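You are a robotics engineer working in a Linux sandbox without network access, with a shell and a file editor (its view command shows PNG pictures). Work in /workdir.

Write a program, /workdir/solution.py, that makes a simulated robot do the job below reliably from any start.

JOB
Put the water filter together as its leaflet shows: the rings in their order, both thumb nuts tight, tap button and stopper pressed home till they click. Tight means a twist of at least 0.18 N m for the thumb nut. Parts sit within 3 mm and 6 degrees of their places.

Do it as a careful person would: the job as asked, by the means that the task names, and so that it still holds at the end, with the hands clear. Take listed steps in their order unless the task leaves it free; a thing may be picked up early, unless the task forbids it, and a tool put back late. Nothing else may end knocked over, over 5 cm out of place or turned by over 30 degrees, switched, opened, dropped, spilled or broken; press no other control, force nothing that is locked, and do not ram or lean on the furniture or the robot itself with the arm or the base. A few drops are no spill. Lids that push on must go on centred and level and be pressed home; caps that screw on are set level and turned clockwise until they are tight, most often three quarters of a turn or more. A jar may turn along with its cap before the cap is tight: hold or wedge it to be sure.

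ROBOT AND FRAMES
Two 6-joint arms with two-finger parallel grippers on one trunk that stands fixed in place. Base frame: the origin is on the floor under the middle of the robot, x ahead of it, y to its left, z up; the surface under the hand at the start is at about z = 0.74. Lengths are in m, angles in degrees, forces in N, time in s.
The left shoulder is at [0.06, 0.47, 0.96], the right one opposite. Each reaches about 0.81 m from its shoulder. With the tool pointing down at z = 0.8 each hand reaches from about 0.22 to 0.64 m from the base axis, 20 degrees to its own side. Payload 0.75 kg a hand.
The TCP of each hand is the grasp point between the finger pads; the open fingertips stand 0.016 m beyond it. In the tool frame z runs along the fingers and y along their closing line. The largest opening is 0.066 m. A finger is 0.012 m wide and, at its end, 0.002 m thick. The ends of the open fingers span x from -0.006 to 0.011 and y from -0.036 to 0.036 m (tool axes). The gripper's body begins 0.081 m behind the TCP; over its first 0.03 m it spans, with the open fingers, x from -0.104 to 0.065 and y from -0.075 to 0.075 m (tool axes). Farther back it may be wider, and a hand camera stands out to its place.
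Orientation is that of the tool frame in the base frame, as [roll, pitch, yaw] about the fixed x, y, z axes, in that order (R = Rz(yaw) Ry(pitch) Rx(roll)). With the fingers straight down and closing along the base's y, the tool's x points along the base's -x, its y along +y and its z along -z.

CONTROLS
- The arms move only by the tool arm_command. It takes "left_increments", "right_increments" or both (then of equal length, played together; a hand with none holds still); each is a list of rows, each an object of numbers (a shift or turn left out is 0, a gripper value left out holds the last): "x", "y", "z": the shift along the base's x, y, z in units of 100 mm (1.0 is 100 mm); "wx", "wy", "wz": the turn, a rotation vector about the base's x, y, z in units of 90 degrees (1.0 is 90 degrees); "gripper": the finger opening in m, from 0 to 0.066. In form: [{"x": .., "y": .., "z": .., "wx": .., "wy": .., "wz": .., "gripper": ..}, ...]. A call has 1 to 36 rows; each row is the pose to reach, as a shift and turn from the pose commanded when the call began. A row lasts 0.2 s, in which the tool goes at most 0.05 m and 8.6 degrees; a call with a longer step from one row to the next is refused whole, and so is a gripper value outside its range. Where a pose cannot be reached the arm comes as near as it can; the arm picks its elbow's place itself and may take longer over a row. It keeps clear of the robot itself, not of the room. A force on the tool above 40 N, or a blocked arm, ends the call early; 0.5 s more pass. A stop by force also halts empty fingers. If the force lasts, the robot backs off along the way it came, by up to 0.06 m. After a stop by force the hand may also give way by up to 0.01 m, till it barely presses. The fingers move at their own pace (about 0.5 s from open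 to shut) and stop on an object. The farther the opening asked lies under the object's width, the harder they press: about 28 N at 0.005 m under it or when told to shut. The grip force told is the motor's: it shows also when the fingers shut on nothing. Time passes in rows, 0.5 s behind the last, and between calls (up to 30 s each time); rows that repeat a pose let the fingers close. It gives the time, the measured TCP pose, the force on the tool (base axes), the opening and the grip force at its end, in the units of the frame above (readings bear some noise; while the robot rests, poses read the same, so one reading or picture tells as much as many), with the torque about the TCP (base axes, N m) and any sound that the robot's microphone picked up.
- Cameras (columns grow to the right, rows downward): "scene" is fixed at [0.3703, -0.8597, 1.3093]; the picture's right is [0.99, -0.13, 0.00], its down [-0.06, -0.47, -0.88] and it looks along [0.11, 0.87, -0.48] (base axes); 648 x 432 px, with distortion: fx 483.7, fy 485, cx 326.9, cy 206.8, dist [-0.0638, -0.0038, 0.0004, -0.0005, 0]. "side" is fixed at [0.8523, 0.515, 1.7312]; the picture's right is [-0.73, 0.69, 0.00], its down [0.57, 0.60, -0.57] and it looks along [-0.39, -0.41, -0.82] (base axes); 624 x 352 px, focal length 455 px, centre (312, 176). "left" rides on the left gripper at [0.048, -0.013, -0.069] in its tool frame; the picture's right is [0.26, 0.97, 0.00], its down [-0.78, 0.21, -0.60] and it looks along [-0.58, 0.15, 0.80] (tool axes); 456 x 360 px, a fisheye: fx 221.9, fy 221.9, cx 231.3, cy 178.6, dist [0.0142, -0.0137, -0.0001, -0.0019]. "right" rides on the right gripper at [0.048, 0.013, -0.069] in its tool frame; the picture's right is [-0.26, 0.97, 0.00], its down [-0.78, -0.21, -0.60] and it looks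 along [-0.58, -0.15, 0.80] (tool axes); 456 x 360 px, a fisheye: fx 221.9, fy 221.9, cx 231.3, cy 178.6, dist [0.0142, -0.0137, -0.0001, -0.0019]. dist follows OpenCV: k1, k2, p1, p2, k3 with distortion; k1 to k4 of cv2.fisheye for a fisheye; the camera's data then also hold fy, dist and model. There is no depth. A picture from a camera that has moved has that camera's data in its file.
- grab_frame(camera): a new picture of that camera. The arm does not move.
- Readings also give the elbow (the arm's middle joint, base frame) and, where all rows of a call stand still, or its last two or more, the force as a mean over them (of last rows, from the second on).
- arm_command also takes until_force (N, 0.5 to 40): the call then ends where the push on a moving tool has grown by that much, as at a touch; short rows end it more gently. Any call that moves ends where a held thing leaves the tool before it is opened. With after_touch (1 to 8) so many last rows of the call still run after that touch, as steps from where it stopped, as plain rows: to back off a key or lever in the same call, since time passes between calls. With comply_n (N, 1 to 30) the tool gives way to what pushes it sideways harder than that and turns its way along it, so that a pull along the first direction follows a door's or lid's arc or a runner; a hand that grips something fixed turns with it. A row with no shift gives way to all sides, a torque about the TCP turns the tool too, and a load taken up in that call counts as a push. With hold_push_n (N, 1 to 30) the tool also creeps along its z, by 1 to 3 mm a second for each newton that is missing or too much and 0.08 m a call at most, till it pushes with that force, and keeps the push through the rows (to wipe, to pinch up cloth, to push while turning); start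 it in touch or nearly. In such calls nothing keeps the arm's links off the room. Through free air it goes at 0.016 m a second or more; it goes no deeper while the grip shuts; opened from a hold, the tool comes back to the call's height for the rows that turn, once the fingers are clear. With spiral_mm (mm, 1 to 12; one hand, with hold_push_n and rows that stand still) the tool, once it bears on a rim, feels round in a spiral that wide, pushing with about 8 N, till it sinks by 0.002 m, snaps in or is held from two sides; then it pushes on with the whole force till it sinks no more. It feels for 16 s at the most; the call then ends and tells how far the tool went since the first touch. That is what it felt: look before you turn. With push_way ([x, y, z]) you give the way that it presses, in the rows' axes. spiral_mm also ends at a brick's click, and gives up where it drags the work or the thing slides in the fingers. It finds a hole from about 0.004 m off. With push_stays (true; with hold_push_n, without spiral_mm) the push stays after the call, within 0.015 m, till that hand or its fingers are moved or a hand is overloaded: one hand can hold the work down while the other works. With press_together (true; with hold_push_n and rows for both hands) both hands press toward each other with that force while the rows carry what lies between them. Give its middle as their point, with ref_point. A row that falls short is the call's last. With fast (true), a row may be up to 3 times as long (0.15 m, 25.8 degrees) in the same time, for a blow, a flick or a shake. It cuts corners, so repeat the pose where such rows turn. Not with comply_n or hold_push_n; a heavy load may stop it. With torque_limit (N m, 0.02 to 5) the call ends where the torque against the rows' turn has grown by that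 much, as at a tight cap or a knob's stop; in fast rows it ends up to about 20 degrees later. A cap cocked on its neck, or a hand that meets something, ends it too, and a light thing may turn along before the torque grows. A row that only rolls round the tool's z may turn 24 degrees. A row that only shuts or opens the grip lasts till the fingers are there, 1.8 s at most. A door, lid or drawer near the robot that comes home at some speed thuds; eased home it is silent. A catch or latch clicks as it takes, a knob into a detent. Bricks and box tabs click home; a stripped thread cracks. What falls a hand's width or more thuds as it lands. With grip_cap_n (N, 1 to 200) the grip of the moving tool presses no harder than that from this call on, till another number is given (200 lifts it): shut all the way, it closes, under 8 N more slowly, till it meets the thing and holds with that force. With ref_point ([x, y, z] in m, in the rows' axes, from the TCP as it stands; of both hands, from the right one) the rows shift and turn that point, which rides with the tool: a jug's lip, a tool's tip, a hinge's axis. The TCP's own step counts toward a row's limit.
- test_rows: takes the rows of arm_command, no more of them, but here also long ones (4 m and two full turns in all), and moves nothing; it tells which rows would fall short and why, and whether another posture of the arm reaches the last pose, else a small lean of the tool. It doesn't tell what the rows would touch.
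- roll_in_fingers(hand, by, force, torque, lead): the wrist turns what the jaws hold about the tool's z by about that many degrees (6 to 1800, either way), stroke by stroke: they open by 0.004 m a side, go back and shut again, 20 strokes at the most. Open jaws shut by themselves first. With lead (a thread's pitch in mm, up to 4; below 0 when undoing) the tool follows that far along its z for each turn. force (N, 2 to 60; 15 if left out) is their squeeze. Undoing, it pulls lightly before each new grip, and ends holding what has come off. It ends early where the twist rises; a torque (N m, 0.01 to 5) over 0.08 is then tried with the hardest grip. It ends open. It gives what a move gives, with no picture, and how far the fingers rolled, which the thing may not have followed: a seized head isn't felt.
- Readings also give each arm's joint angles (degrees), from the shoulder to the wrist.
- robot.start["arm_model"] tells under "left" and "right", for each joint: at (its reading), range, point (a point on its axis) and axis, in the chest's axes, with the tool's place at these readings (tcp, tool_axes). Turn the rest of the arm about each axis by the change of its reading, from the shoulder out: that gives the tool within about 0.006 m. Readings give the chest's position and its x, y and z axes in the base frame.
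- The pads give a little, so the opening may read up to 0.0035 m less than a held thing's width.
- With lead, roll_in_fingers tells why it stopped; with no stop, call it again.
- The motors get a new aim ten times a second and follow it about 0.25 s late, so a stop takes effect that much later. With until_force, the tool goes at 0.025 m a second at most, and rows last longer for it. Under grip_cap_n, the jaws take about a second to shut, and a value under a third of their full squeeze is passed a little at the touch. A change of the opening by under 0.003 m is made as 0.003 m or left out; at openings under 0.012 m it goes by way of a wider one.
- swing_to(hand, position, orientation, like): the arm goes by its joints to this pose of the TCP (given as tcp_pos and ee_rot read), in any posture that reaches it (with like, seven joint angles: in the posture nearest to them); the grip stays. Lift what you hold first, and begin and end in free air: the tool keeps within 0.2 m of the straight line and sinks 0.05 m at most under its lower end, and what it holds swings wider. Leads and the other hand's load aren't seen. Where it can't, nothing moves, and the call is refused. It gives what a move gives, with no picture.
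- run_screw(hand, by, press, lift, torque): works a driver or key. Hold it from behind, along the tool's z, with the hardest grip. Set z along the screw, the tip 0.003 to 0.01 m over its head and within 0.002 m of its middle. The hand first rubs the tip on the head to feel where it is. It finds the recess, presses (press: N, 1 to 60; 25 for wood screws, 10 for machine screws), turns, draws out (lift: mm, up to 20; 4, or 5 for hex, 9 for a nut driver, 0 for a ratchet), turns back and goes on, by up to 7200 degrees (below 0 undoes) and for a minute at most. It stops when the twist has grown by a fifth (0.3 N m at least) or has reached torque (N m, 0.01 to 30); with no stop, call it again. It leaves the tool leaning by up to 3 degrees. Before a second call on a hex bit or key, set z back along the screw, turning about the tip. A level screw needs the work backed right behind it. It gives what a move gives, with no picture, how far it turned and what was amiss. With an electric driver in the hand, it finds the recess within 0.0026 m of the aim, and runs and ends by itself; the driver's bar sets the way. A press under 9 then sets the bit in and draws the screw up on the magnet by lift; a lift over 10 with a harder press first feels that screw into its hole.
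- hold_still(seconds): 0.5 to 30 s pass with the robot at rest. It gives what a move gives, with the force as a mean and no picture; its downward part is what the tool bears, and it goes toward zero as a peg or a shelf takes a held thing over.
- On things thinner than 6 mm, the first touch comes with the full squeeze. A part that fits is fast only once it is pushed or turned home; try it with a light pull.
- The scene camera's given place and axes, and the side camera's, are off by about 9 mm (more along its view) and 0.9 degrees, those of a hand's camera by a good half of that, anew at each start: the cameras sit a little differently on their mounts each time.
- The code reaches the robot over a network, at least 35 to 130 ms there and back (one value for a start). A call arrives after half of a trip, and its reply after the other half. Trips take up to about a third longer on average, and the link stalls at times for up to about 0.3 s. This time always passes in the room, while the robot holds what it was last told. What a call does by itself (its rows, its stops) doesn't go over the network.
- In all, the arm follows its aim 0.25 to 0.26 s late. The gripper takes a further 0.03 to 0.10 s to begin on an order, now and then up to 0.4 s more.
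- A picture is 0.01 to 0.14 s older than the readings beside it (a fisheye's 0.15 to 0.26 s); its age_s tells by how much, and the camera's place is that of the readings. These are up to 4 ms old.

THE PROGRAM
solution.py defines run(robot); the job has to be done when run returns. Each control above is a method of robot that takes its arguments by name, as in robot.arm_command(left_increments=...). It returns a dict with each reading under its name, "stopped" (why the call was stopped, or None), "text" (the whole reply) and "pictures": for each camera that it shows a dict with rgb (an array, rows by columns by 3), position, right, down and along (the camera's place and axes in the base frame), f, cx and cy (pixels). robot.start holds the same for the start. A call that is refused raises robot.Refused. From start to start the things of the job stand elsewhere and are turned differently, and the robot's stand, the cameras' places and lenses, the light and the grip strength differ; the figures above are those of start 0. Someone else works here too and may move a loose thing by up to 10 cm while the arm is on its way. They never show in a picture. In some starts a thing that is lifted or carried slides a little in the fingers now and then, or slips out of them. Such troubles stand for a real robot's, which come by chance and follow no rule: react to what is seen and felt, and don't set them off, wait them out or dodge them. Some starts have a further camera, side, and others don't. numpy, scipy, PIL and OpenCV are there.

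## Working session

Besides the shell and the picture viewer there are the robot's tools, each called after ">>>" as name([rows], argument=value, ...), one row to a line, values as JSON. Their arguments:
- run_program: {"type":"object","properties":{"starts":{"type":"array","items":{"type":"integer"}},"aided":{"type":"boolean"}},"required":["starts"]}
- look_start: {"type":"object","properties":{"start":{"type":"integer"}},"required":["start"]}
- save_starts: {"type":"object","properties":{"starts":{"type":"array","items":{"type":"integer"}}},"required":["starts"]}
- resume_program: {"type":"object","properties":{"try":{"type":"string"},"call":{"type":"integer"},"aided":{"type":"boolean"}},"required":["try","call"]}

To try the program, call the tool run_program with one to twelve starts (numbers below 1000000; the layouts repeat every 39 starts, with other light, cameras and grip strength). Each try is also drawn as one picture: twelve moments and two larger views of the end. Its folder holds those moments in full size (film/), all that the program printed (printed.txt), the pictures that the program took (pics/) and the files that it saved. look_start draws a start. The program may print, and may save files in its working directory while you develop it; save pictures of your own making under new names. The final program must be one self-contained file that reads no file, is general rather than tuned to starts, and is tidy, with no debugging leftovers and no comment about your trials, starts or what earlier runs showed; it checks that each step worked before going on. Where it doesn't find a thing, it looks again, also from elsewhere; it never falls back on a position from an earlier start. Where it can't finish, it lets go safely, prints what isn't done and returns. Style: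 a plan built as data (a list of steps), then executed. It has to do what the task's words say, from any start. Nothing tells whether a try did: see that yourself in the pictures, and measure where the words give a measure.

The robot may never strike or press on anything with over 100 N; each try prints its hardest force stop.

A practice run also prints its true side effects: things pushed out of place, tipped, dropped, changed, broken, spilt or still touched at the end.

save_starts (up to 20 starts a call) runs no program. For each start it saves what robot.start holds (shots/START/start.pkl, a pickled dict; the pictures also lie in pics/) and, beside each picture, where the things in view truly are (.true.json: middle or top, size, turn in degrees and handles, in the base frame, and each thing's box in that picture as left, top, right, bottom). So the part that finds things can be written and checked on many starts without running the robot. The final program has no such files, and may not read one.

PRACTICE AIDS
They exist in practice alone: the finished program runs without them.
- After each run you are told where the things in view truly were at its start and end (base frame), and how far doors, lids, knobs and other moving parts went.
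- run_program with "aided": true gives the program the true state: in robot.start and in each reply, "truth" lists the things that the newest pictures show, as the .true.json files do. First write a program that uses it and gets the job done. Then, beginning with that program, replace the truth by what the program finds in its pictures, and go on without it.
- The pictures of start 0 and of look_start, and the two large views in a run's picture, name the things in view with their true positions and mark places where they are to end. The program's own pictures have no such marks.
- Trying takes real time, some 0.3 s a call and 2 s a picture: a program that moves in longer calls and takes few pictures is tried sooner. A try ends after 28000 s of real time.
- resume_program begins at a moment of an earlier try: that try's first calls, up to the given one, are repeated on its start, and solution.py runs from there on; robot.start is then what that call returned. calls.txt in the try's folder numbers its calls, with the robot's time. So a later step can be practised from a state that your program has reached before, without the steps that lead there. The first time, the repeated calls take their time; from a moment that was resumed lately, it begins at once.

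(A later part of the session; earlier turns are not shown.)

```bash
cd /workdir && ls && wc -l src/*.py
```

```text
__pycache__
an1.py
cal1.py
cal2.out
cal2.pkl
cal2.py
cal3.py
cal4.py
cal5.py
cals.json
col1.py
dev.py
dev_fit.py
ed.py
exp
fing.pkl
fing1.py
fing2.py
fing3.pkl
fing3.py
fing4.py
fing5.py
fing6.py
fr1.py
fr2.py
g1.py
g2.py
lib_dev.py
mk.sh
par.sh
pics
rooms
runs
shots
shp1.pkl
shp1.py
shp2.py
shp3.py
solution.py
src
start0
stiff1.py
stiff2.py
stiff3.py
sv1.py
t1.py
t2.py
t3.py
t4.py
t5.py
t6.py
t7.py
t8.py
u1.py
u10.py
u11.py
u12.py
u13.py
u14.py
u2.py
u3.py
u4.py
u5.py
u6.py
u7.py
u8.py
u9.py
v
   110 src/a_geom.py
    91 src/b_kinematics.py
   135 src/c_camera.py
    98 src/d_shapes.py
   199 src/e_fitting.py
   170 src/f_arm.py
   136 src/g_room.py
   211 src/h_grasps.py
   266 src/i_survey.py
    45 src/j_plan.py
   178 src/k_looking.py
   373 src/l_handling.py
  2012 total
```

```bash
cd /workdir && cat src/a_geom.py src/b_kinematics.py src/c_camera.py src/d_shapes.py
```

```text
import math
from dataclasses import dataclass, field, replace

import cv2
import numpy as np
from scipy.linalg import block_diag
from scipy.ndimage import map_coordinates, maximum_filter
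from scipy.optimize import minimize
from scipy.signal import fftconvolve
from scipy.sparse.csgraph import dijkstra
from scipy.spatial import ConvexHull, cKDTree
from scipy.spatial.transform import Rotation

# ---------------------------------------------------------------- geometry

UP = np.array([0.0, 0.0, 1.0])
CORNERS = 0.012 * np.array([[1, 0, 0], [-1, 0, 0], [0, 1, 0], [0, -1, 0]])
HANDS = ("left", "right")
rad, deg = math.radians, math.degrees
norm = np.linalg.norm


def unit(v):
    return np.asarray(v, float) / max(norm(v), 1e-12)


def turn(vector):
    """Rotation matrix of a rotation vector."""
    return cv2.Rodrigues(np.asarray(vector, float))[0]


def turn_vector(matrix):
    return Rotation.from_matrix(matrix).as_rotvec()


def turn_onto(a, b):
    """The smallest rotation that takes direction a to direction b."""
    axis = np.cross(a, b)
    if norm(axis) < 1e-9:
        axis = np.cross(a, [1.0, 0.0, 0.0] if abs(a[0]) < 0.9 else [0.0, 1.0, 0.0])
    return turn(unit(axis) * angle_between(a, b))


def angle_between(a, b):
    return math.atan2(norm(np.cross(a, b)), float(np.dot(a, b)))


def skew(v):
    return np.array([[0.0, -v[2], v[1]], [v[2], 0.0, -v[0]], [-v[1], v[0], 0.0]])


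def pose(position=(0.0, 0.0, 0.0), rotation=None):
    T = np.eye(4)
    T[:3, 3] = position
    if rotation is not None:
        T[:3, :3] = rotation
    return T


def inverse(T):
    return pose(-T[:3, :3].T @ T[:3, 3], T[:3, :3].T)


def carry(T, points):
    """Points given in frame T, expressed in the outer frame; for many frames, one set of points for each."""
    return np.asarray(points, float) @ np.swapaxes(T[..., :3, :3], -1, -2) + (T[:3, 3] if T.ndim == 2 else T[:, None, :3, 3])


def shifted(T, shift):
    T = T.copy()
    T[..., :3, 3] += shift
    return T


def spun(angle):
    return pose(rotation=turn(angle * UP))


def nudged(T, step):
    """T moved by a small shift and turn, both given in its own axes."""
    return T @ pose(step[:3], turn(step[3:]))


def difference(A, B):
    """The step, in the axes of A, that takes A to B."""
    D = inverse(A) @ B
    return np.r_[D[:3, 3], turn_vector(D[:3, :3])]


def adjoint(T):
    """Maps a step in the axes of T to the same motion as a step in the outer frame."""
    A = np.zeros((6, 6))
    A[:3, :3] = A[3:, 3:] = T[:3, :3]
    A[:3, 3:] = skew(T[:3, 3]) @ T[:3, :3]
    return A


def turned_about(T, point, vector):
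    R = turn(vector)
    return pose(point + R @ (T[:3, 3] - point), R @ T[:3, :3])


def slanted(tilt, heading):
    return turn(heading * UP) @ turn([0, rad(tilt), 0]) @ UP


def tilt_of(T):
    return deg(angle_between(T[:3, 2], UP))


# ---------------------------------------------------------------- arm kinematics

UPPER_ARM = np.array([0.0596, 0.0, 0.3])
FOREARM, WRIST_TO_TCP = 0.3, 0.1997
LINKS = np.array([[0, 0, 0], [0, 0, 0], UPPER_ARM, [0, 0, 0], [0, 0, FOREARM], [0, 0, 0]], float)
JOINT_AXES = (2, 1, 1, 2, 1, 2)
LEEWAY = rad(7)


def joint_frames(angles):
    """The frames after each joint and that of the tool, from the shoulder; for one posture or many."""
    angles = np.asarray(angles, float)
    frames, T = [], np.eye(4)
    for joint, axis in enumerate(JOINT_AXES):
        a, b = (axis + 1) % 3, (axis + 2) % 3
        step = np.tile(pose(LINKS[joint]), angles.shape[:-1] + (1, 1))
        step[..., a, a] = step[..., b, b] = np.cos(angles[..., joint])
        step[..., b, a] = np.sin(angles[..., joint])
        step[..., a, b] = -step[..., b, a]
        T = T @ step
        frames.append(T)
    return frames + [T @ pose(WRIST_TO_TCP * UP)]


def jacobian(angles):
    """Shift and turn of the tool, in the shoulder's axes, for each joint's turn."""
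    *frames, tool = joint_frames(angles)
    axes = np.array([T[:3, axis] for T, axis in zip(frames, JOINT_AXES)])
    origins = np.array([T[:3, 3] for T in frames])
    return np.hstack([np.cross(axes, tool[:3, 3] - origins), axes]).T


def joint_angles(T):
    """The posture (elbow up, wrist bent forward) for tool poses from the shoulder; NaN beyond reach."""
    wrist = T[..., :3, 3] - WRIST_TO_TCP * T[..., :3, 2]
    upper, crank = norm(UPPER_ARM), math.atan2(UPPER_ARM[0], UPPER_ARM[2])
    bend = ((wrist ** 2).sum(-1) - upper ** 2 - FOREARM ** 2) / (2 * upper * FOREARM)
    bend = np.arccos(np.where(abs(bend) < 1, bend, np.nan))
    lean = (np.arctan2(np.hypot(wrist[..., 0], wrist[..., 1]), wrist[..., 2])
            - np.arctan2(FOREARM * np.sin(bend), upper + FOREARM * np.cos(bend)))
    arm = [np.arctan2(wrist[..., 1], wrist[..., 0]), lean - crank, bend + crank]
    forearm = joint_frames(np.stack(arm + [np.zeros_like(bend)] * 3, -1))[2]
    M = np.swapaxes(forearm[..., :3, :3], -1, -2) @ T[..., :3, :3]
    return np.stack(arm + [np.arctan2(M[..., 1, 2], M[..., 0, 2]), np.arccos(np.clip(M[..., 2, 2], -1, 1)),
                           np.arctan2(M[..., 2, 1], -M[..., 2, 0])], -1)


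def comfort(angles):
    """How far postures stay from the joints' ends, a stretched elbow and a straight wrist; below 0 they are barred."""
    low, high = np.radians([[-120, -95, 21, -150, 14, -168], [120, 69.5, 168, 150, 122, 168]])
    return np.nan_to_num(np.minimum(angles - low, high - angles).min(-1), nan=-1.0)


class Calibration:
    """How an arm truly stands for its readings: joint offsets, then shoulder and camera mount errors."""

    def __init__(self, shoulder, mount):
        self.shoulder, self.read_mount = pose(shoulder), mount
        self.errors, self.expected = np.zeros(18), np.zeros(18)
        self.spread = np.repeat([0.015, 0.05, 0.003, 0.007, 4e-4, 0.002], 3)

    def root(self):
        return nudged(self.shoulder, self.errors[6:12])

    def mount(self):
        return nudged(self.read_mount, self.errors[12:])

    def frames(self, angles):
        root = self.root()
        return [root @ T for T in joint_frames(angles + self.errors[:6])]

    def tool(self, angles):
        return self.frames(angles)[-1]

    def angles(self, tool):
        return joint_angles(inverse(self.root()) @ tool) - self.errors[:6]

    def read_tool(self, angles):
        return self.shoulder @ joint_frames(angles)[-1]

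    def read_angles(self, tool):
        return joint_angles(inverse(self.shoulder) @ tool)

    def camera_slopes(self, angles):
        """Derivative of the camera's pose, as a step in its own axes, by the errors."""
        true = angles + self.errors[:6]
        tool, mount = joint_frames(true)[-1], self.mount()
        joints = adjoint(inverse(mount)) @ np.kron(np.eye(2), tool[:3, :3].T) @ jacobian(true)
        return np.hstack([joints, adjoint(inverse(tool @ mount)), np.eye(6)])


# ---------------------------------------------------------------- cameras

# A finger in the tool frame, y counted outward from its pad: three outline edges, and two convex blocks.
FINGER_EDGES = 1e-3 * np.array([[[8.3, 2.9, 13.5], [13.8, 15.0, -14.6]],
                                [[5.3, 0.1, 15.9], [-0.1, 0.0, 15.6]],
                                [[-2.7, 0.2, 13.3], [-23.2, 6.1, -42.2]]])
FINGER_BLOCKS = [1e-3 * np.array(corners) for corners in (
    [[7.4, 0, 16], [-1.9, 0, 15.6], [7.8, 1.9, 16], [-1.9, 1.9, 15.6], [-28.2, 7.6, -57], [-28.2, 27, -42],
     [19.7, 27, -42], [21.5, 8, -57], [-28.2, 8, -80], [-28.2, 27, -80], [21, 27, -80], [21, 8, -80]],
    [[x, y, z] for y in (6, 27) for x, z in ((15, -38), (25, -45), (29, -52), (28, -60), (21, -68), (10, -60))])]
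FINGER_PLANES = [np.unique(ConvexHull(corners).equations.round(6), axis=0) for corners in FINGER_BLOCKS]

COLOURS = {
    "blue": lambda r, g, b: ((b - r) / b - 0.05) / 0.2,
    "red": lambda r, g, b: np.minimum(((r - g) / r - 0.08) / 0.1, ((b - g) / r + 0.12) / 0.08),
    "yellow": lambda r, g, b: ((g - b - 1.2 * (r - g).clip(0)) / g - 0.15) / 0.15,
    "black": lambda r, g, b: np.minimum((150 - r) / 40, (0.35 - abs(r - b) / r) / 0.1),
    "white": lambda r, g, b: np.minimum((b - 80) / 40, (0.3 - abs(r - b) / r) / 0.15),
}
TINTS = ("blue", "red", "yellow", "black")


class Picture:
    """One picture with its lens. Points are in the camera's own frame."""

    def __init__(self, data):
        self.rgb = np.asarray(data["rgb"], np.uint8)
        self.height, self.width = self.rgb.shape[:2]
        self.focal = np.array([data["f"], data.get("fy", data["f"])], float)
        self.centre = np.array([data["cx"], data["cy"]], float)
        self.fisheye = data.get("model") == "fisheye"
        self.dist = np.asarray(data.get("dist", np.zeros(5)), float)
        axes = np.column_stack([data["right"], data["down"], data["along"]])
        self.read_pose = pose(data["position"], Rotation.from_matrix(axes).as_matrix())
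        self.smooth = cv2.GaussianBlur(self.rgb.astype(np.float32), (0, 0), 0.7)
        self.likenesses = {}

    def project(self, P):
        P = np.asarray(P, float)
        k = self.dist
        if self.fisheye:
            r = np.hypot(P[..., 0], P[..., 1]) + 1e-12
            a = np.minimum(np.arctan2(r, P[..., 2]), 1.35)
            s = a * a
            xy = P[..., :2] * (a * (1 + s * (k[0] + s * (k[1] + s * (k[2] + s * k[3])))) / r)[..., None]
        else:
            x, y = np.moveaxis(np.clip(P[..., :2] / np.maximum(P[..., 2:], 1e-6), -1.1, 1.1), -1, 0)
            s = x * x + y * y
            gain = 1 + s * (k[0] + s * (k[1] + s * k[4]))
            xy = np.stack([x * gain + 2 * k[2] * x * y + k[3] * (s + 2 * x * x),
                           y * gain + k[2] * (s + 2 * y * y) + 2 * k[3] * x * y], -1)
        return xy * self.focal + self.centre

    def rays(self, pixels):
        pixels = np.asarray(pixels, float).reshape(-1, 1, 2)
        K = np.array([[self.focal[0], 0, self.centre[0]], [0, self.focal[1], self.centre[1]], [0, 0, 1]])
        undistort = cv2.fisheye.undistortPoints if self.fisheye else cv2.undistortPoints
        xy = undistort(pixels, K, self.dist).reshape(-1, 2)
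        rays = np.column_stack([xy, np.ones(len(xy))])
        return rays / norm(rays, axis=1, keepdims=True)

    def slopes(self, P):
        """Derivative of the pixel by the point, as an array [point, pixel axis, space axis]."""
        steps = 1e-5 * np.eye(3)[:, None]
        return np.moveaxis(self.project(P + steps) - self.project(P), 0, -1) / 1e-5

    def contains(self, pixels, margin=3):
        inside = np.all((pixels > margin) & (pixels < [self.width - margin, self.height - margin]), axis=-1)
        return inside & ((not self.fisheye) | (norm(pixels - self.centre, axis=-1) < 1.06 * self.focal[0] - margin))

    def sample(self, pixels, image=None):
        image = self.smooth if image is None else image
        return cv2.remap(image, pixels.astype(np.float32), None, cv2.INTER_LINEAR, borderMode=cv2.BORDER_REPLICATE)

    def likeness(self, colour):
        """For each pixel, from 0 to 1, how much it looks like a part of this colour."""
        if colour not in self.likenesses:
            self.likenesses[colour] = COLOURS[colour](*np.moveaxis(self.smooth + 8, -1, 0)).clip(0, 1).astype(np.float32)
        return self.likenesses[colour]


def behind_fingers(eye, points, opening, margin=0.001):
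    """Which points (tool frame) a finger hides from the eye."""
    hidden = np.zeros(len(points), bool)
    for side in (1, -1):
        start, end = (p * [1, side, 1] - [0, opening / 2, 0] for p in (eye, points))
        for planes in FINGER_PLANES:
            outside = planes[:, :3] @ start + planes[:, 3] - margin
            rate = (end - start) @ planes[:, :3].T + 1e-12
            crossing = -outside / rate
            enter = np.where(rate < 0, crossing, 0).max(1)
            hidden |= enter < np.where(rate > 0, crossing, 1).min(1).clip(max=1)
    return hidden


def finger_outline(picture, mount, opening):
    """Points along the fingers' outline in the tool frame, and the outward normals of their pixels."""
    points, normals = [], []
    for side in (1, -1):
        for (start, end), count, sense in zip(FINGER_EDGES, (14, 7, 21), (1, -1, -1)):
            line = (np.linspace(start, end, count) + [0, opening / 2, 0]) * [1, side, 1]
            tangent = np.gradient(picture.project(carry(inverse(mount), line)), axis=0)
            points.append(line)
            normals.append(tangent[:, ::-1] * [1, -1] * side * sense / norm(tangent, axis=1, keepdims=True))
    return np.vstack(points), np.vstack(normals)


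def mount_from_fingers(pictures, mount, opening):
    """The camera's true pose in the tool frame, from the dark outline of the fingers in its pictures."""
    picture, given = pictures[0], mount
    shade = np.mean([np.log(each.smooth[..., 0] + 15) for each in pictures], axis=0)
    points, normals = finger_outline(picture, mount, opening)
    across = normals * picture.focal / norm(points - mount[:3, 3], axis=1, keepdims=True)
    for step, count in ((0.002, 9), (0.001, 5), (0.0005, 4)):
        shifts = step * (np.indices((2 * count + 1,) * 3).reshape(3, -1).T - count)
        pixels = picture.project((points - mount[:3, 3] - shifts[:, None]) @ mount[:3, :3])
        rise = picture.sample(pixels + step * across, shade) - picture.sample(pixels - step * across, shade)
        near_tips = rise.clip(0, 0.7).reshape(len(shifts), 2, 6, 7)[:, :, :4].mean(3)
        mount = shifted(mount, shifts[np.log(near_tips + 0.03).sum((1, 2)).argmax()])
    shade = np.mean([each.smooth[..., 0] for each in pictures], axis=0)
    along = np.arange(-2.5, 2.6, 0.25)
    stiffness = np.diag([0.0] * 3 + [0.007 ** -2] * 3)
    for _ in range(5):
        P = carry(inverse(mount), points)
        rise = np.diff(picture.sample(picture.project(P)[:, None] + normals[:, None] * along[:, None], shade)).clip(0)
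        peak = (rise - 0.6 * rise.max(1, keepdims=True)).clip(0) + 1e-9
        offset = peak @ (along[1:] - 0.125) / peak.sum(1)
        weight = (rise.max(1) / 3).clip(0, 1) / (1 + (offset / 0.7) ** 2)
        push = np.einsum("ni,nij->nj", normals, picture.slopes(P))
        J = -np.hstack([push, np.cross(P, push)])
        mount = nudged(mount, np.linalg.solve((J.T * weight) @ J + stiffness,
                                              J.T @ (weight * offset) + stiffness @ difference(mount, given)))
    return mount


# ---------------------------------------------------------------- shapes

TABLE, BOARD = 0.740, 0.752


class Kind:
    """A sort of part, made of upright tubes: inner and outer radius, bottom, top, x, y (mm).

    The grip is given by its width, its height and its distance from the axis."""

    def __init__(self, name, colour, tubes, grip=(0, 0, 0), glass=(), count=2, two_faced=False):
        self.name, self.colour, self.count, self.two_faced = name, colour, count, two_faced
        self.solids = 1e-3 * np.array([list(tube) + [0] * (6 - len(tube)) for tube in [*tubes, *glass]], float)
        self.tubes = self.solids[:len(tubes)]
        self.width, self.grip_height, self.grip_radius = 1e-3 * np.array(grip)
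        self.radius = self.tubes[:, 1].max()
        self.bottom, self.top = self.tubes[:, 2].min(), self.tubes[:, 3].max()
        self.extent = math.hypot(self.radius, max(self.top, -self.bottom))
        self.rims = self._rims()

    def _rims(self):
        """Points along all circular edges: place, tangent, outward direction, spacing."""
        rows = []
        for inner, outer, low, high, x, y in self.tubes:
            for radius, outward in ((outer, 1), (inner, -1)) if inner else ((outer, 1),):
                count = int(np.clip(radius / 0.0005, 12, 96))
                angle = (np.arange(count) + 0.5) * 2 * math.pi / count
                spoke = np.column_stack([np.cos(angle), np.sin(angle), np.zeros(count)])
                for z, upward in ((low, -1), (high, 1)):
                    rows.append(np.column_stack([radius * spoke + [x, y, z], np.cross(UP, spoke),
                                                 outward * spoke + upward * UP,
                                                 np.full(count, radius * 2 * math.pi / count)]))
        rows = np.vstack(rows)
        beside = 2e-4 * rows[:, 6:9] * [1, 1, -1]
        return rows[np.minimum(self.distance(rows[:, :3] + beside, self.tubes), self.distance(rows[:, :3] - beside, self.tubes)) > 0]

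    def edges(self, eye):
        """The rims and the side outlines that can be seen from the eye, in the same form."""
        rows = [self.rims]
        for _, outer, low, high, x, y in self.tubes:
            distance, count = math.hypot(eye[0] - x, eye[1] - y), min(int((high - low) / 0.003), 24)
            for side in (-1, 1) if distance > outer and count else ():
                angle = math.atan2(eye[1] - y, eye[0] - x) + side * math.acos(outer / distance)
                c, s, step = math.cos(angle), math.sin(angle), (high - low) / count
                rows.append(np.array([[x + outer * c, y + outer * s, low + (i + 0.5) * step, 0, 0, 1, c, s, 0, step]
                                      for i in range(count)]))
        rows = np.vstack(rows)
        return rows[self.depth(eye, rows[:, :3] + 3e-4 * rows[:, 6:9]) < 1e-5]

    def depth(self, eye, points, beyond=0.0):
        """How far the lines from the eye to the points, and so much beyond, run inside the body."""
        inner, outer, low, high = self.tubes.T[:4]
        way = points - eye
        length = norm(way, axis=1, keepdims=True)
        way = way / length + 1e-12
        first, second = (low - eye[2]) / way[:, 2:], (high - eye[2]) / way[:, 2:]
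        enter, leave = np.minimum(first, second).clip(0), np.minimum(np.maximum(first, second), length + beyond)
        offset = eye[:2] - self.tubes[:, 4:]
        flat = (way[:, :2] ** 2).sum(1, keepdims=True)
        nearest = -(way[:, :2] @ offset.T) / flat
        total = 0.0
        for radius, sign in ((outer, 1), (inner, -1)):
            half = np.sqrt((nearest ** 2 - ((offset ** 2).sum(1) - radius ** 2) / flat).clip(0))
            total = total + sign * (np.minimum(leave, nearest + half) - np.maximum(enter, nearest - half)).clip(0)
        return total.sum(1)

    def distance(self, points, tubes=None):
        """Distance of points from the body; negative inside."""
        inner, outer, low, high, x, y = (self.solids if tubes is None else tubes).T
        radius, z = np.hypot(points[..., :1] - x, points[..., 1:2] - y), points[..., 2:]
        across, along = np.maximum(radius - outer, np.where(inner > 0, inner - radius, -1)), np.maximum(low - z, z - high)
        return (np.hypot(across.clip(0), along.clip(0)) + np.maximum(across, along).clip(max=0)).min(-1)


RODS = Kind("rods", None, [(0, 3.8, 133.4, 219.2, 0, 39), (0, 3.8, 133.4, 219.2, 0, -39)])
TAP = Kind("tap", None, [(0, 11, 39, 62.4, 116.1), (0, 3.3, 62.4, 75, 116.1)])
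BASE = Kind("base", None, [(0, 87.7, 0, 38), (0, 85, 38, 123.4), (0, 88.1, 123.4, 133.4), (76, 78.7, 133.4, 142.8),
                           *1e3 * RODS.tubes, *1e3 * TAP.tubes], glass=[(0, 13, 22, 60, 100)], count=1)
BUTTON = Kind("tap button", "red", [(3.8, 13.25, -9, 3), (0, 13.25, 3, 6.3), (0, 12.1, 6.3, 9.2)], grip=(26, 0, 0), count=1)
SEAT = Kind("rubber seat", "blue", [(5.9, 28, -4.5, 4.5)], grip=(56, 2, 0), two_faced=True)
MINERAL = Kind("mineral ring", "red", [(5.8, 20, -9, 9)], grip=(40, 0, 0), two_faced=True)
CARBON = Kind("carbon ring", "black", [(5.8, 19.9, -9, 9)], grip=(40, 0, 0), two_faced=True)
SAND = Kind("sand ring", "yellow", [(5.7, 20, -9, 9)], grip=(40, 0, 0), two_faced=True)
CANDLE = Kind("ceramic candle", "white", [(22, 26.6, -31, 30), (4, 22, 25, 30)], grip=(54, 14, 0))
NUT = Kind("thumb nut", "blue", [(3.9, 9, -8, -4), (3.9, 14.3, -4, 8)], grip=(29, 1, 0))
TANK = Kind("upper tank", None, [(81.7, 86.4, -52.5, -42), (82, 86.4, 40, 52)], grip=(5, 36, 84),
            glass=[(82, 86, -42, 40)], count=1, two_faced=True)
LID = Kind("tank lid", None, [(0, 79, -17, -8), (0, 88.1, -8, -5), (14.3, 18.3, -5, 17)], grip=(37, 6, 0), count=1)
STOPPER = Kind("filler stopper", "blue", [(0, 13, -12.5, -2), (0, 19, -2, 12)], grip=(38, 6, 0), count=1)
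KINDS = (BASE, BUTTON, SEAT, MINERAL, CARBON, SAND, CANDLE, NUT, TANK, LID, STOPPER)


def lying(kind, place, axis, ground):
    """The pose of a part at a place, with its axis along a direction and its lowest point on the ground."""
    rotation = turn_onto(UP, axis)
    return pose([*place[:2], ground - (kind.rims[:, :3] @ rotation[2]).min()], rotation)
```

```bash
cd /workdir && cat src/e_fitting.py src/f_arm.py
```

```text
# ---------------------------------------------------------------- fitting shapes to pictures

FLAT = np.array([0.02, 0.02, 1e-4, 2e-4, 2e-4, 1e-4])
STANDING = np.array([0.02, 0.02, 1e-4, 1e-4, 1e-4, 0.1])
LOOSE = np.array([0.02, 0.02, 0.02, 0.3, 0.3, 1e-4])
NEARLY = np.array([0.003, 0.003, 0.0015, 0.03, 0.03, 1e-4])
GRIPPED = np.array([0.004, 0.0015, 0.004, 0.06, 0.15, 1e-4])


@dataclass(eq=False)
class Thing:
    """A part, with its pose in the room (in the tool frame while held) and how sure that is, in its own axes."""
    kind: Kind
    pose: np.ndarray
    spread: np.ndarray = field(default_factory=FLAT.copy)
    holder: Calibration = None
    stretch: tuple = (1.0, 1.0, 1.0)

    @property
    def place(self):
        return self.pose[:3, 3]

    @property
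    def axis(self):
        return self.pose[:3, 2]


@dataclass(eq=False)
class View:
    """A picture, where it was taken from, and the error found in that."""
    picture: Picture
    calibration: Calibration
    angles: np.ndarray
    opening: float
    error: np.ndarray = field(default_factory=lambda: np.zeros(6))
    known: tuple = (None, None)

    def camera(self):
        state = self.error.tobytes() + self.calibration.errors.tobytes()
        if self.known[0] != state:
            self.known = state, nudged(self.calibration.tool(self.angles) @ self.calibration.mount(), self.error)
        return self.known[1]

    def stiffness(self):
        """Inverse covariance of the camera's error: mostly play in the arm's joints."""
        play = self.calibration.camera_slopes(self.angles)[:, :6] * np.repeat([6e-4, 0.0012], 3)
        return np.linalg.inv(np.diag(np.repeat([2e-4, 5e-4], 3) ** 2) + play @ play.T)

    def locate(self, thing, camera):
        """The thing's pose in the camera's frame."""
        return inverse(thing.holder.mount() if thing.holder else camera) @ thing.pose

    def sees(self, points, others, camera):
        """Which points (camera frame) lie in the picture, clear of the fingers and of other things."""
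        seen = self.picture.contains(self.picture.project(points))
        if seen.any():
            mount = self.calibration.mount()
            seen &= ~behind_fingers(mount[:3, 3], carry(mount, points), self.opening)
        ways = points / norm(points, axis=1, keepdims=True)
        for other in others if seen.any() else ():
            if other.holder in (None, self.calibration):
                T = self.locate(other, camera)
                if (norm(T[:3, 3]) ** 2 - (ways @ T[:3, 3]) ** 2).min() < other.kind.extent ** 2:
                    seen &= other.kind.depth(inverse(T)[:3, 3], carry(inverse(T), points)) < 5e-4
        return seen


@dataclass
class Edges:
    """Points on a thing's edges as one view should show them."""
    pixels: np.ndarray
    normals: np.ndarray
    slopes: np.ndarray
    share: np.ndarray
    outline: np.ndarray
    points: np.ndarray


def expected_edges(view, thing, others=()):
    camera, picture = view.camera(), view.picture
    T = view.locate(thing, camera)
    if thing.holder not in (None, view.calibration) or angle_between(T[:3, 3], UP) > 1.1 + thing.kind.extent / norm(T[:3, 3]):
        return None
    eye = inverse(T)[:3, 3] / thing.stretch
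    T[:3, :3] *= thing.stretch
    rows = thing.kind.edges(eye)
    if len(rows):
        rows = rows[view.sees(carry(T, rows[:, :3]), [other for other in others if other is not thing], camera)]
    if len(rows) < 6:
        return None
    points, outward = rows[:, :3], rows[:, 6:9]
    seen = carry(T, points)
    slopes = picture.slopes(seen) @ T[:3, :3]
    tangents = np.einsum("nij,nj->ni", slopes, rows[:, 3:6])
    stretch = norm(tangents, axis=1) + 1e-9
    normals = tangents[:, ::-1] * [1, -1] / stretch[:, None]
    normals *= np.where(np.einsum("ni,nij,nj->n", normals, slopes, outward) < 0, -1, 1)[:, None]
    push = np.einsum("ni,nij->nj", normals, slopes)
    return Edges(picture.project(seen), normals, np.hstack([push, np.cross(points, push)]),
                 (stretch * rows[:, 9] / 4).clip(max=1), thing.kind.depth(eye, points + 3e-4 * outward, 1.0) < 1e-5, points)


def contrast(change):
    """Strength of a change in colour; hue counts for more than brightness."""
    grey = change.mean(-1)
    return np.sqrt(0.5 * grey ** 2 + 1.5 * ((change - grey[..., None]) ** 2).sum(-1))


def nearest_edges(picture, edges, reach, colour=None):
    """Offset to the likeliest edge across each expected point, and how much it counts."""
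    along = np.arange(-reach - 1, reach + 1.01, 0.5)
    line = edges.pixels[:, None] + edges.normals[:, None] * along[:, None]
    sideways = (edges.normals[:, ::-1] * [1, -1])[:, None]
    profile = sum(picture.sample(line + step * sideways) for step in (-1, 0, 1)) / 3
    strength, along = contrast(profile[:, 2:] - profile[:, :-2]), along[1:-1]
    before, peak, after = strength[:, :-2], strength[:, 1:-1], strength[:, 2:]
    merit = np.sqrt(peak) * np.exp(-0.5 * (along[1:-1] / reach) ** 2) * ((peak >= before) & (peak > after))
    if colour not in (None, "white"):
        inside, outside = (picture.sample(line[:, 2:-2] + step * edges.normals[:, None], picture.likeness(colour))
                           for step in (-2, 2))
        merit *= np.where(edges.outline[:, None], 0.3 + (inside - outside).clip(0), 0.3 + inside)
    best = np.arange(len(merit)), merit.argmax(1)
    before, peak, after = before[best], peak[best], after[best]
    offset = along[1:-1][best[1]] + 0.25 * ((before - after) / (before - 2 * peak + after - 1e-9)).clip(-2, 2)
    return offset, ((peak - 2.5) / 8).clip(0, 1) * (merit[best] > 0) * edges.share


def adjust(views, things, reaches=(5, 3, 2, 2), others=(), cameras=False, calibrations=()):
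    """Moves things, and if asked the cameras and calibrations, till the things' edges lie on those in the pictures."""
    free_views = list(views) if cameras else []
    blocks = [*things, *free_views, *calibrations]
    ends = np.cumsum([18 if isinstance(block, Calibration) else 6 for block in blocks])
    slots = {id(block): np.arange(start, end) for block, start, end in zip(blocks, np.r_[0, ends], ends)}
    expected = [thing.pose for thing in things]
    prior = block_diag(*[np.diag(thing.spread ** -2.0) for thing in things], *[view.stiffness() for view in free_views],
                       *[np.diag(arm.spread ** -2.0) for arm in calibrations])
    for reach in reaches:
        pull = prior @ np.concatenate([difference(thing.pose, start) for thing, start in zip(things, expected)]
                                      + [-view.error for view in free_views]
                                      + [arm.expected - arm.errors for arm in calibrations])
        terms = []
        for view in views:
            camera = view.camera()
            moves, index = (np.eye(6), slots[id(view)]) if cameras else (np.zeros((6, 0)), np.arange(0))
            if view.calibration in calibrations:
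                moves = np.hstack([moves, view.calibration.camera_slopes(view.angles)])
                index = np.r_[index, slots[id(view.calibration)]]
            for thing in things:
                edges = expected_edges(view, thing, dict.fromkeys([*things, *others]))
                if edges:
                    seen_from = 0 * moves if thing.holder else -adjoint(inverse(view.locate(thing, camera))) @ moves
                    terms.append((np.r_[slots[id(thing)], index], edges.slopes @ np.hstack([np.eye(6), seen_from]),
                                  edges.outline, *nearest_edges(view.picture, edges, reach, thing.kind.colour)))
        step = np.zeros(ends[-1])
        for scale in (reach, reach / 2, max(reach / 4, 0.6)):
            H, b = prior.copy(), pull.copy()
            for index, J, outline, offset, weight in terms:
                weight = weight / (1 + ((offset - J @ step[index]) / scale) ** 2)
                # An outline may look a little too wide or narrow all round, through blur and glare.
                widen = weight * outline
                weighted = J.T * weight - np.outer(J.T @ widen, widen) / (widen.sum() + 0.25 ** -2)
                H[np.ix_(index, index)] += weighted @ J
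                b[index] += weighted @ offset
            step = np.linalg.solve(H, b)
        for thing in things:
            thing.pose = nudged(thing.pose, step[slots[id(thing)]])
        for view in free_views:
            view.error = view.error + step[slots[id(view)]]
        for arm in calibrations:
            arm.errors = arm.errors + step[slots[id(arm)]]


def agreement(views, thing, others=()):
    """The share of a thing's expected edges that the views show."""
    found, total = 0.0, 4.0
    for view in views:
        edges = expected_edges(view, thing, others)
        if edges:
            tolerance = max(1.0, 7e-4 * np.median(norm(edges.slopes[:, :3], axis=1)))
            offset, weight = nearest_edges(view.picture, edges, round(2 * tolerance), thing.kind.colour)
            found, total = found + weight @ np.exp(-(offset / tolerance) ** 2), total + edges.share.sum()
    return found / total


def refit(views, thing, others=(), reaches=(8, 5, 3, 2, 2)):
    """Fits a thing from where it is thought to be. Tells how well it then agrees with the views."""
    adjust(views, [thing], reaches, others)
    return agreement(views, thing, others)


def colouring(views, thing, others=()):
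    """How much of its colour a thing shows along the inside of its edges."""
    found, total = 0.0, 4.0
    for view in views:
        edges = expected_edges(view, thing, others)
        if edges:
            inside = view.picture.sample((edges.pixels - 1.5 * edges.normals)[None], view.picture.likeness(thing.kind.colour))
            found, total = found + inside[0] @ edges.share, total + edges.share.sum()
    return found / total
# ---------------------------------------------------------------- moving an arm

WIDE_OPEN, LIGHT_PUSH = 0.066, 3.0
# The joints are springs with dry friction that grows with their load.
LINK_WEIGHTS = (16.0, 10.0, 4.0)
SAG = np.radians([0.0, 0.205, 0.18, 0.55, 0.45, 0.0])
GIVE = np.radians([0.44, 0.205, 0.18, 0.9, 0.8, 2.8])
STICTION = np.radians([0.26, 0.11, 0.11, 0.1, 0.08, 0.27])
DRAG = np.radians([0.0, 0.1, 0.1, 0.0, 0.0, 0.0])


class Trouble(Exception):
    """A step did not work out."""


class Stopped(Trouble):
    """A move ended early."""


def sag_and_friction(angles, push=(0.0, 0.0, 0.0)):
    """How far a command has to lead each joint to bear the arm and a push at the tool, and how much more to move it."""
    *frames, tool = joint_frames(angles)
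    ends = [T[:3, 3] for T in (frames[1], frames[2], frames[4], tool)]
    levers = [weight * (end - start) for weight, start, end in zip(LINK_WEIGHTS, ends, ends[1:])]
    weight = np.array([T[:3, axis] @ np.cross(sum(levers[first:], np.zeros(3)), UP)
                       for T, axis, first in zip(frames, JOINT_AXES, (0, 0, 1, 2, 2, 3))])
    load = np.dot(push, jacobian(angles)[:3])
    return SAG * weight + GIVE * load, STICTION + DRAG * abs(weight + load)


def straight_path(start, goal, step, turn_step=5.0):
    """Evenly spaced poses on the line from start (left out) to goal."""
    shift, vector = goal[:3, 3] - start[:3, 3], turn_vector(goal[:3, :3] @ start[:3, :3].T)
    count = max(1, math.ceil(norm(shift) / step), math.ceil(deg(norm(vector)) / turn_step))
    return np.array([pose(start[:3, 3] + part * shift, turn(part * vector) @ start[:3, :3])
                     for part in np.arange(1, count + 1) / count])


def joint_path(postures, step=0.03, turn_step=6.5):
    """Postures along the joints' straight way through the given ones (the first left out), a row apart."""
    path = []
    for start, end in zip(postures, postures[1:]):
        tools = joint_frames(np.linspace(start, end, 9))[-1]
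        shift = norm(np.diff(tools[:, :3, 3], axis=0), axis=1).max()
        swing = Rotation.from_matrix(tools[1:, :3, :3] @ np.swapaxes(tools[:-1, :3, :3], 1, 2)).magnitude().max()
        count = math.ceil(max(8 * shift / step, deg(8 * swing) / turn_step, deg(abs(end - start).max()) / 10, 1e-3))
        path.extend(np.linspace(start, end, count + 1)[1:])


class Arm:
    """One arm, moved in true poses. It keeps track of its command (the aim) and of how far that leads each joint."""

    def __init__(self, robot, name):
        self.robot, self.name = robot, name
        start = robot.start
        shoulder = np.add(start["chest position"], start["arm_model"][name]["point"][1])
        mount = inverse(self.read_pose(start)) @ Picture(start["pictures"][name]).read_pose
        self.calibration = Calibration(shoulder, mount)
        self.held, self.snaps = None, 0
        self.note(start)
        self.lead = sag_and_friction(self.angles)[0]
        self.aim = self.calibration.read_tool(self.angles + self.lead)
        self.aim_checks = 0

    def read_pose(self, reply):
        rotation = Rotation.from_euler("xyz", reply[self.name + "_ee_rot"], degrees=True)
        return pose(reply[self.name + "_tcp_pos"], rotation.as_matrix())

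    def note(self, reply):
        self.reply = reply
        self.angles = self.calibration.read_angles(self.read_pose(reply))
        self.opening = reply[self.name + "_opening"]
        self.snaps += "snap" in str(reply.get("heard"))

    @property
    def tool(self):
        return self.calibration.tool(self.angles)

    def send(self, aims, grip=None, **options):
        """Plays aims as rows."""
        rows = []
        for T in np.vstack([straight_path(start, end, 0.045, 8.5) for start, end in zip([self.aim, *aims], aims)]):
            shift, vector = T[:3, 3] - self.aim[:3, 3], turn_vector(T[:3, :3] @ self.aim[:3, :3].T)
            rows.append(dict(zip(("x", "y", "z", "wx", "wy", "wz"), np.r_[shift / 0.1, vector / rad(90)].round(6).tolist())))
            if grip is not None:
                rows[-1]["gripper"] = float(np.clip(grip, 0, WIDE_OPEN))
        self.note(self.robot.arm_command(**{self.name + "_increments": rows}, **options))
        self.aim = aims[-1]
        if self.reply["stopped"]:
            self.aim, self.aim_checks, self.lead = self.read_pose(self.reply), 1, np.zeros(6)
            raise Stopped(f"the {self.name} arm was stopped: {self.reply['stopped']}")

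    def follow(self, postures, grip=None, push=(0.0, 0.0, 0.0), free=True, **options):
        """Goes through the postures, leading each joint by its sag and friction."""
        if comfort(postures).min() < -LEEWAY:
            raise Trouble(f"the {self.name} arm cannot go that way")
        last, run = self.angles, np.zeros(6)
        for batch in np.array_split(postures, math.ceil(len(postures) / 28)):
            aims = []
            for posture in batch:
                sag, friction = sag_and_friction(posture, push)
                self.lead = (self.lead + 12 * (posture - last)).clip(sag - friction, sag + friction)
                run = np.where(run * (posture - last) < 0, 0, run) + posture - last
                aims.append(self.calibration.read_tool(posture + self.lead))
                last = posture
            self.send(aims + aims[-1:] * 2, grip, **options)
        if free:
            self.check_aim(last + self.lead, abs(run) > rad(1.5))

    def check_aim(self, aimed, sliding):
        """Corrects the aim as it is believed to stand, by where the joints have come to rest in free air."""
        sag, friction = sag_and_friction(self.angles)
        lead = np.where(sliding, self.lead, (aimed - self.angles).clip(sag - friction, sag + friction))
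        step = difference(self.aim, self.calibration.read_tool(self.angles + lead))
        self.aim_checks = 1 if norm(step[:3]) > 0.006 else min(self.aim_checks + 1, 4)
        self.aim = nudged(self.aim, step / self.aim_checks)

    def go_straight(self, goal, step=0.015, **options):
        self.follow(self.calibration.angles(straight_path(self.tool, goal, step)), **options)

    def creep(self, aim, rows, way=-UP):
        """Creeps along a way for so many rows, pushing lightly. Tells how far it went."""
        before, start = self.angles, self.tool
        self.send([aim] * rows, hold_push_n=LIGHT_PUSH, push_way=way.tolist())
        went = (self.tool - start)[:3, 3] @ way
        sag, friction = sag_and_friction(self.angles, LIGHT_PUSH * way * (rows > 2 and went < 0.008))
        self.lead = (self.lead + 12 * (self.angles - before)).clip(sag - friction, sag + friction)
        crept = (self.calibration.read_tool(self.angles + self.lead) - self.aim)[:3, 3] @ way
        self.aim, self.aim_checks = shifted(self.aim, crept * way), 1
        return went

    def close_in(self, goal, point, way=-UP):
        """Creeps the last stretch to a goal while the wrist, which sticks least, steers a point of the tool.

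        Tells how far short of the goal it has been held up."""
        high, low = shifted(goal, -0.03 * way), shifted(goal, -0.02 * way)
        self.follow(self.calibration.angles(np.vstack([straight_path(self.tool, high, 0.01), straight_path(high, low, 0.004)])))
        self.send([turned_about(self.aim, self.calibration.shoulder[:3, 3], -self.lead[0] * UP)])
        self.lead[0], progress, across = 0.0, [1.0], np.eye(3) - np.outer(way, way)
        while True:
            miss = carry(goal, point) - carry(self.tool, point)
            if miss @ way < 0.001 or sum(progress[-4:]) < 0.001 or len(progress) > 40:
                return miss @ way
            steering = np.linalg.pinv(-across @ skew(self.tool[:3, :3] @ (point + WRIST_TO_TCP * UP)), 0.4)
            vector = 0.8 * steering @ miss * (norm(across @ miss) > 4e-4)
            aim = turned_about(self.aim, carry(self.aim, -WRIST_TO_TCP * UP), vector)
            progress.append(self.creep(aim, 1 if miss @ way < 0.007 else 2, way))

    def lower(self, height):
        """Creeps down till the tool is at a height or comes to rest on something. Tells how far above that height it is."""
        for _ in range(12):
            left = self.tool[2, 3] - height
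            if left < 0.001 or self.creep(self.aim, 8 if left > 0.012 else 5) < 0.0012:
                break
        return self.tool[2, 3] - height

    def relax(self):
        """Takes back any push, so that the tool stays where it is when the fingers open."""
        self.lead = sag_and_friction(self.angles)[0]
        self.send([self.calibration.read_tool(self.angles + self.lead)] * 2)

        self.send([self.aim] * 3, opening)

    def look(self):
        picture = Picture(self.robot.grab_frame(camera=self.name)["pictures"][self.name])
        return View(picture, self.calibration, self.angles, self.opening)
```

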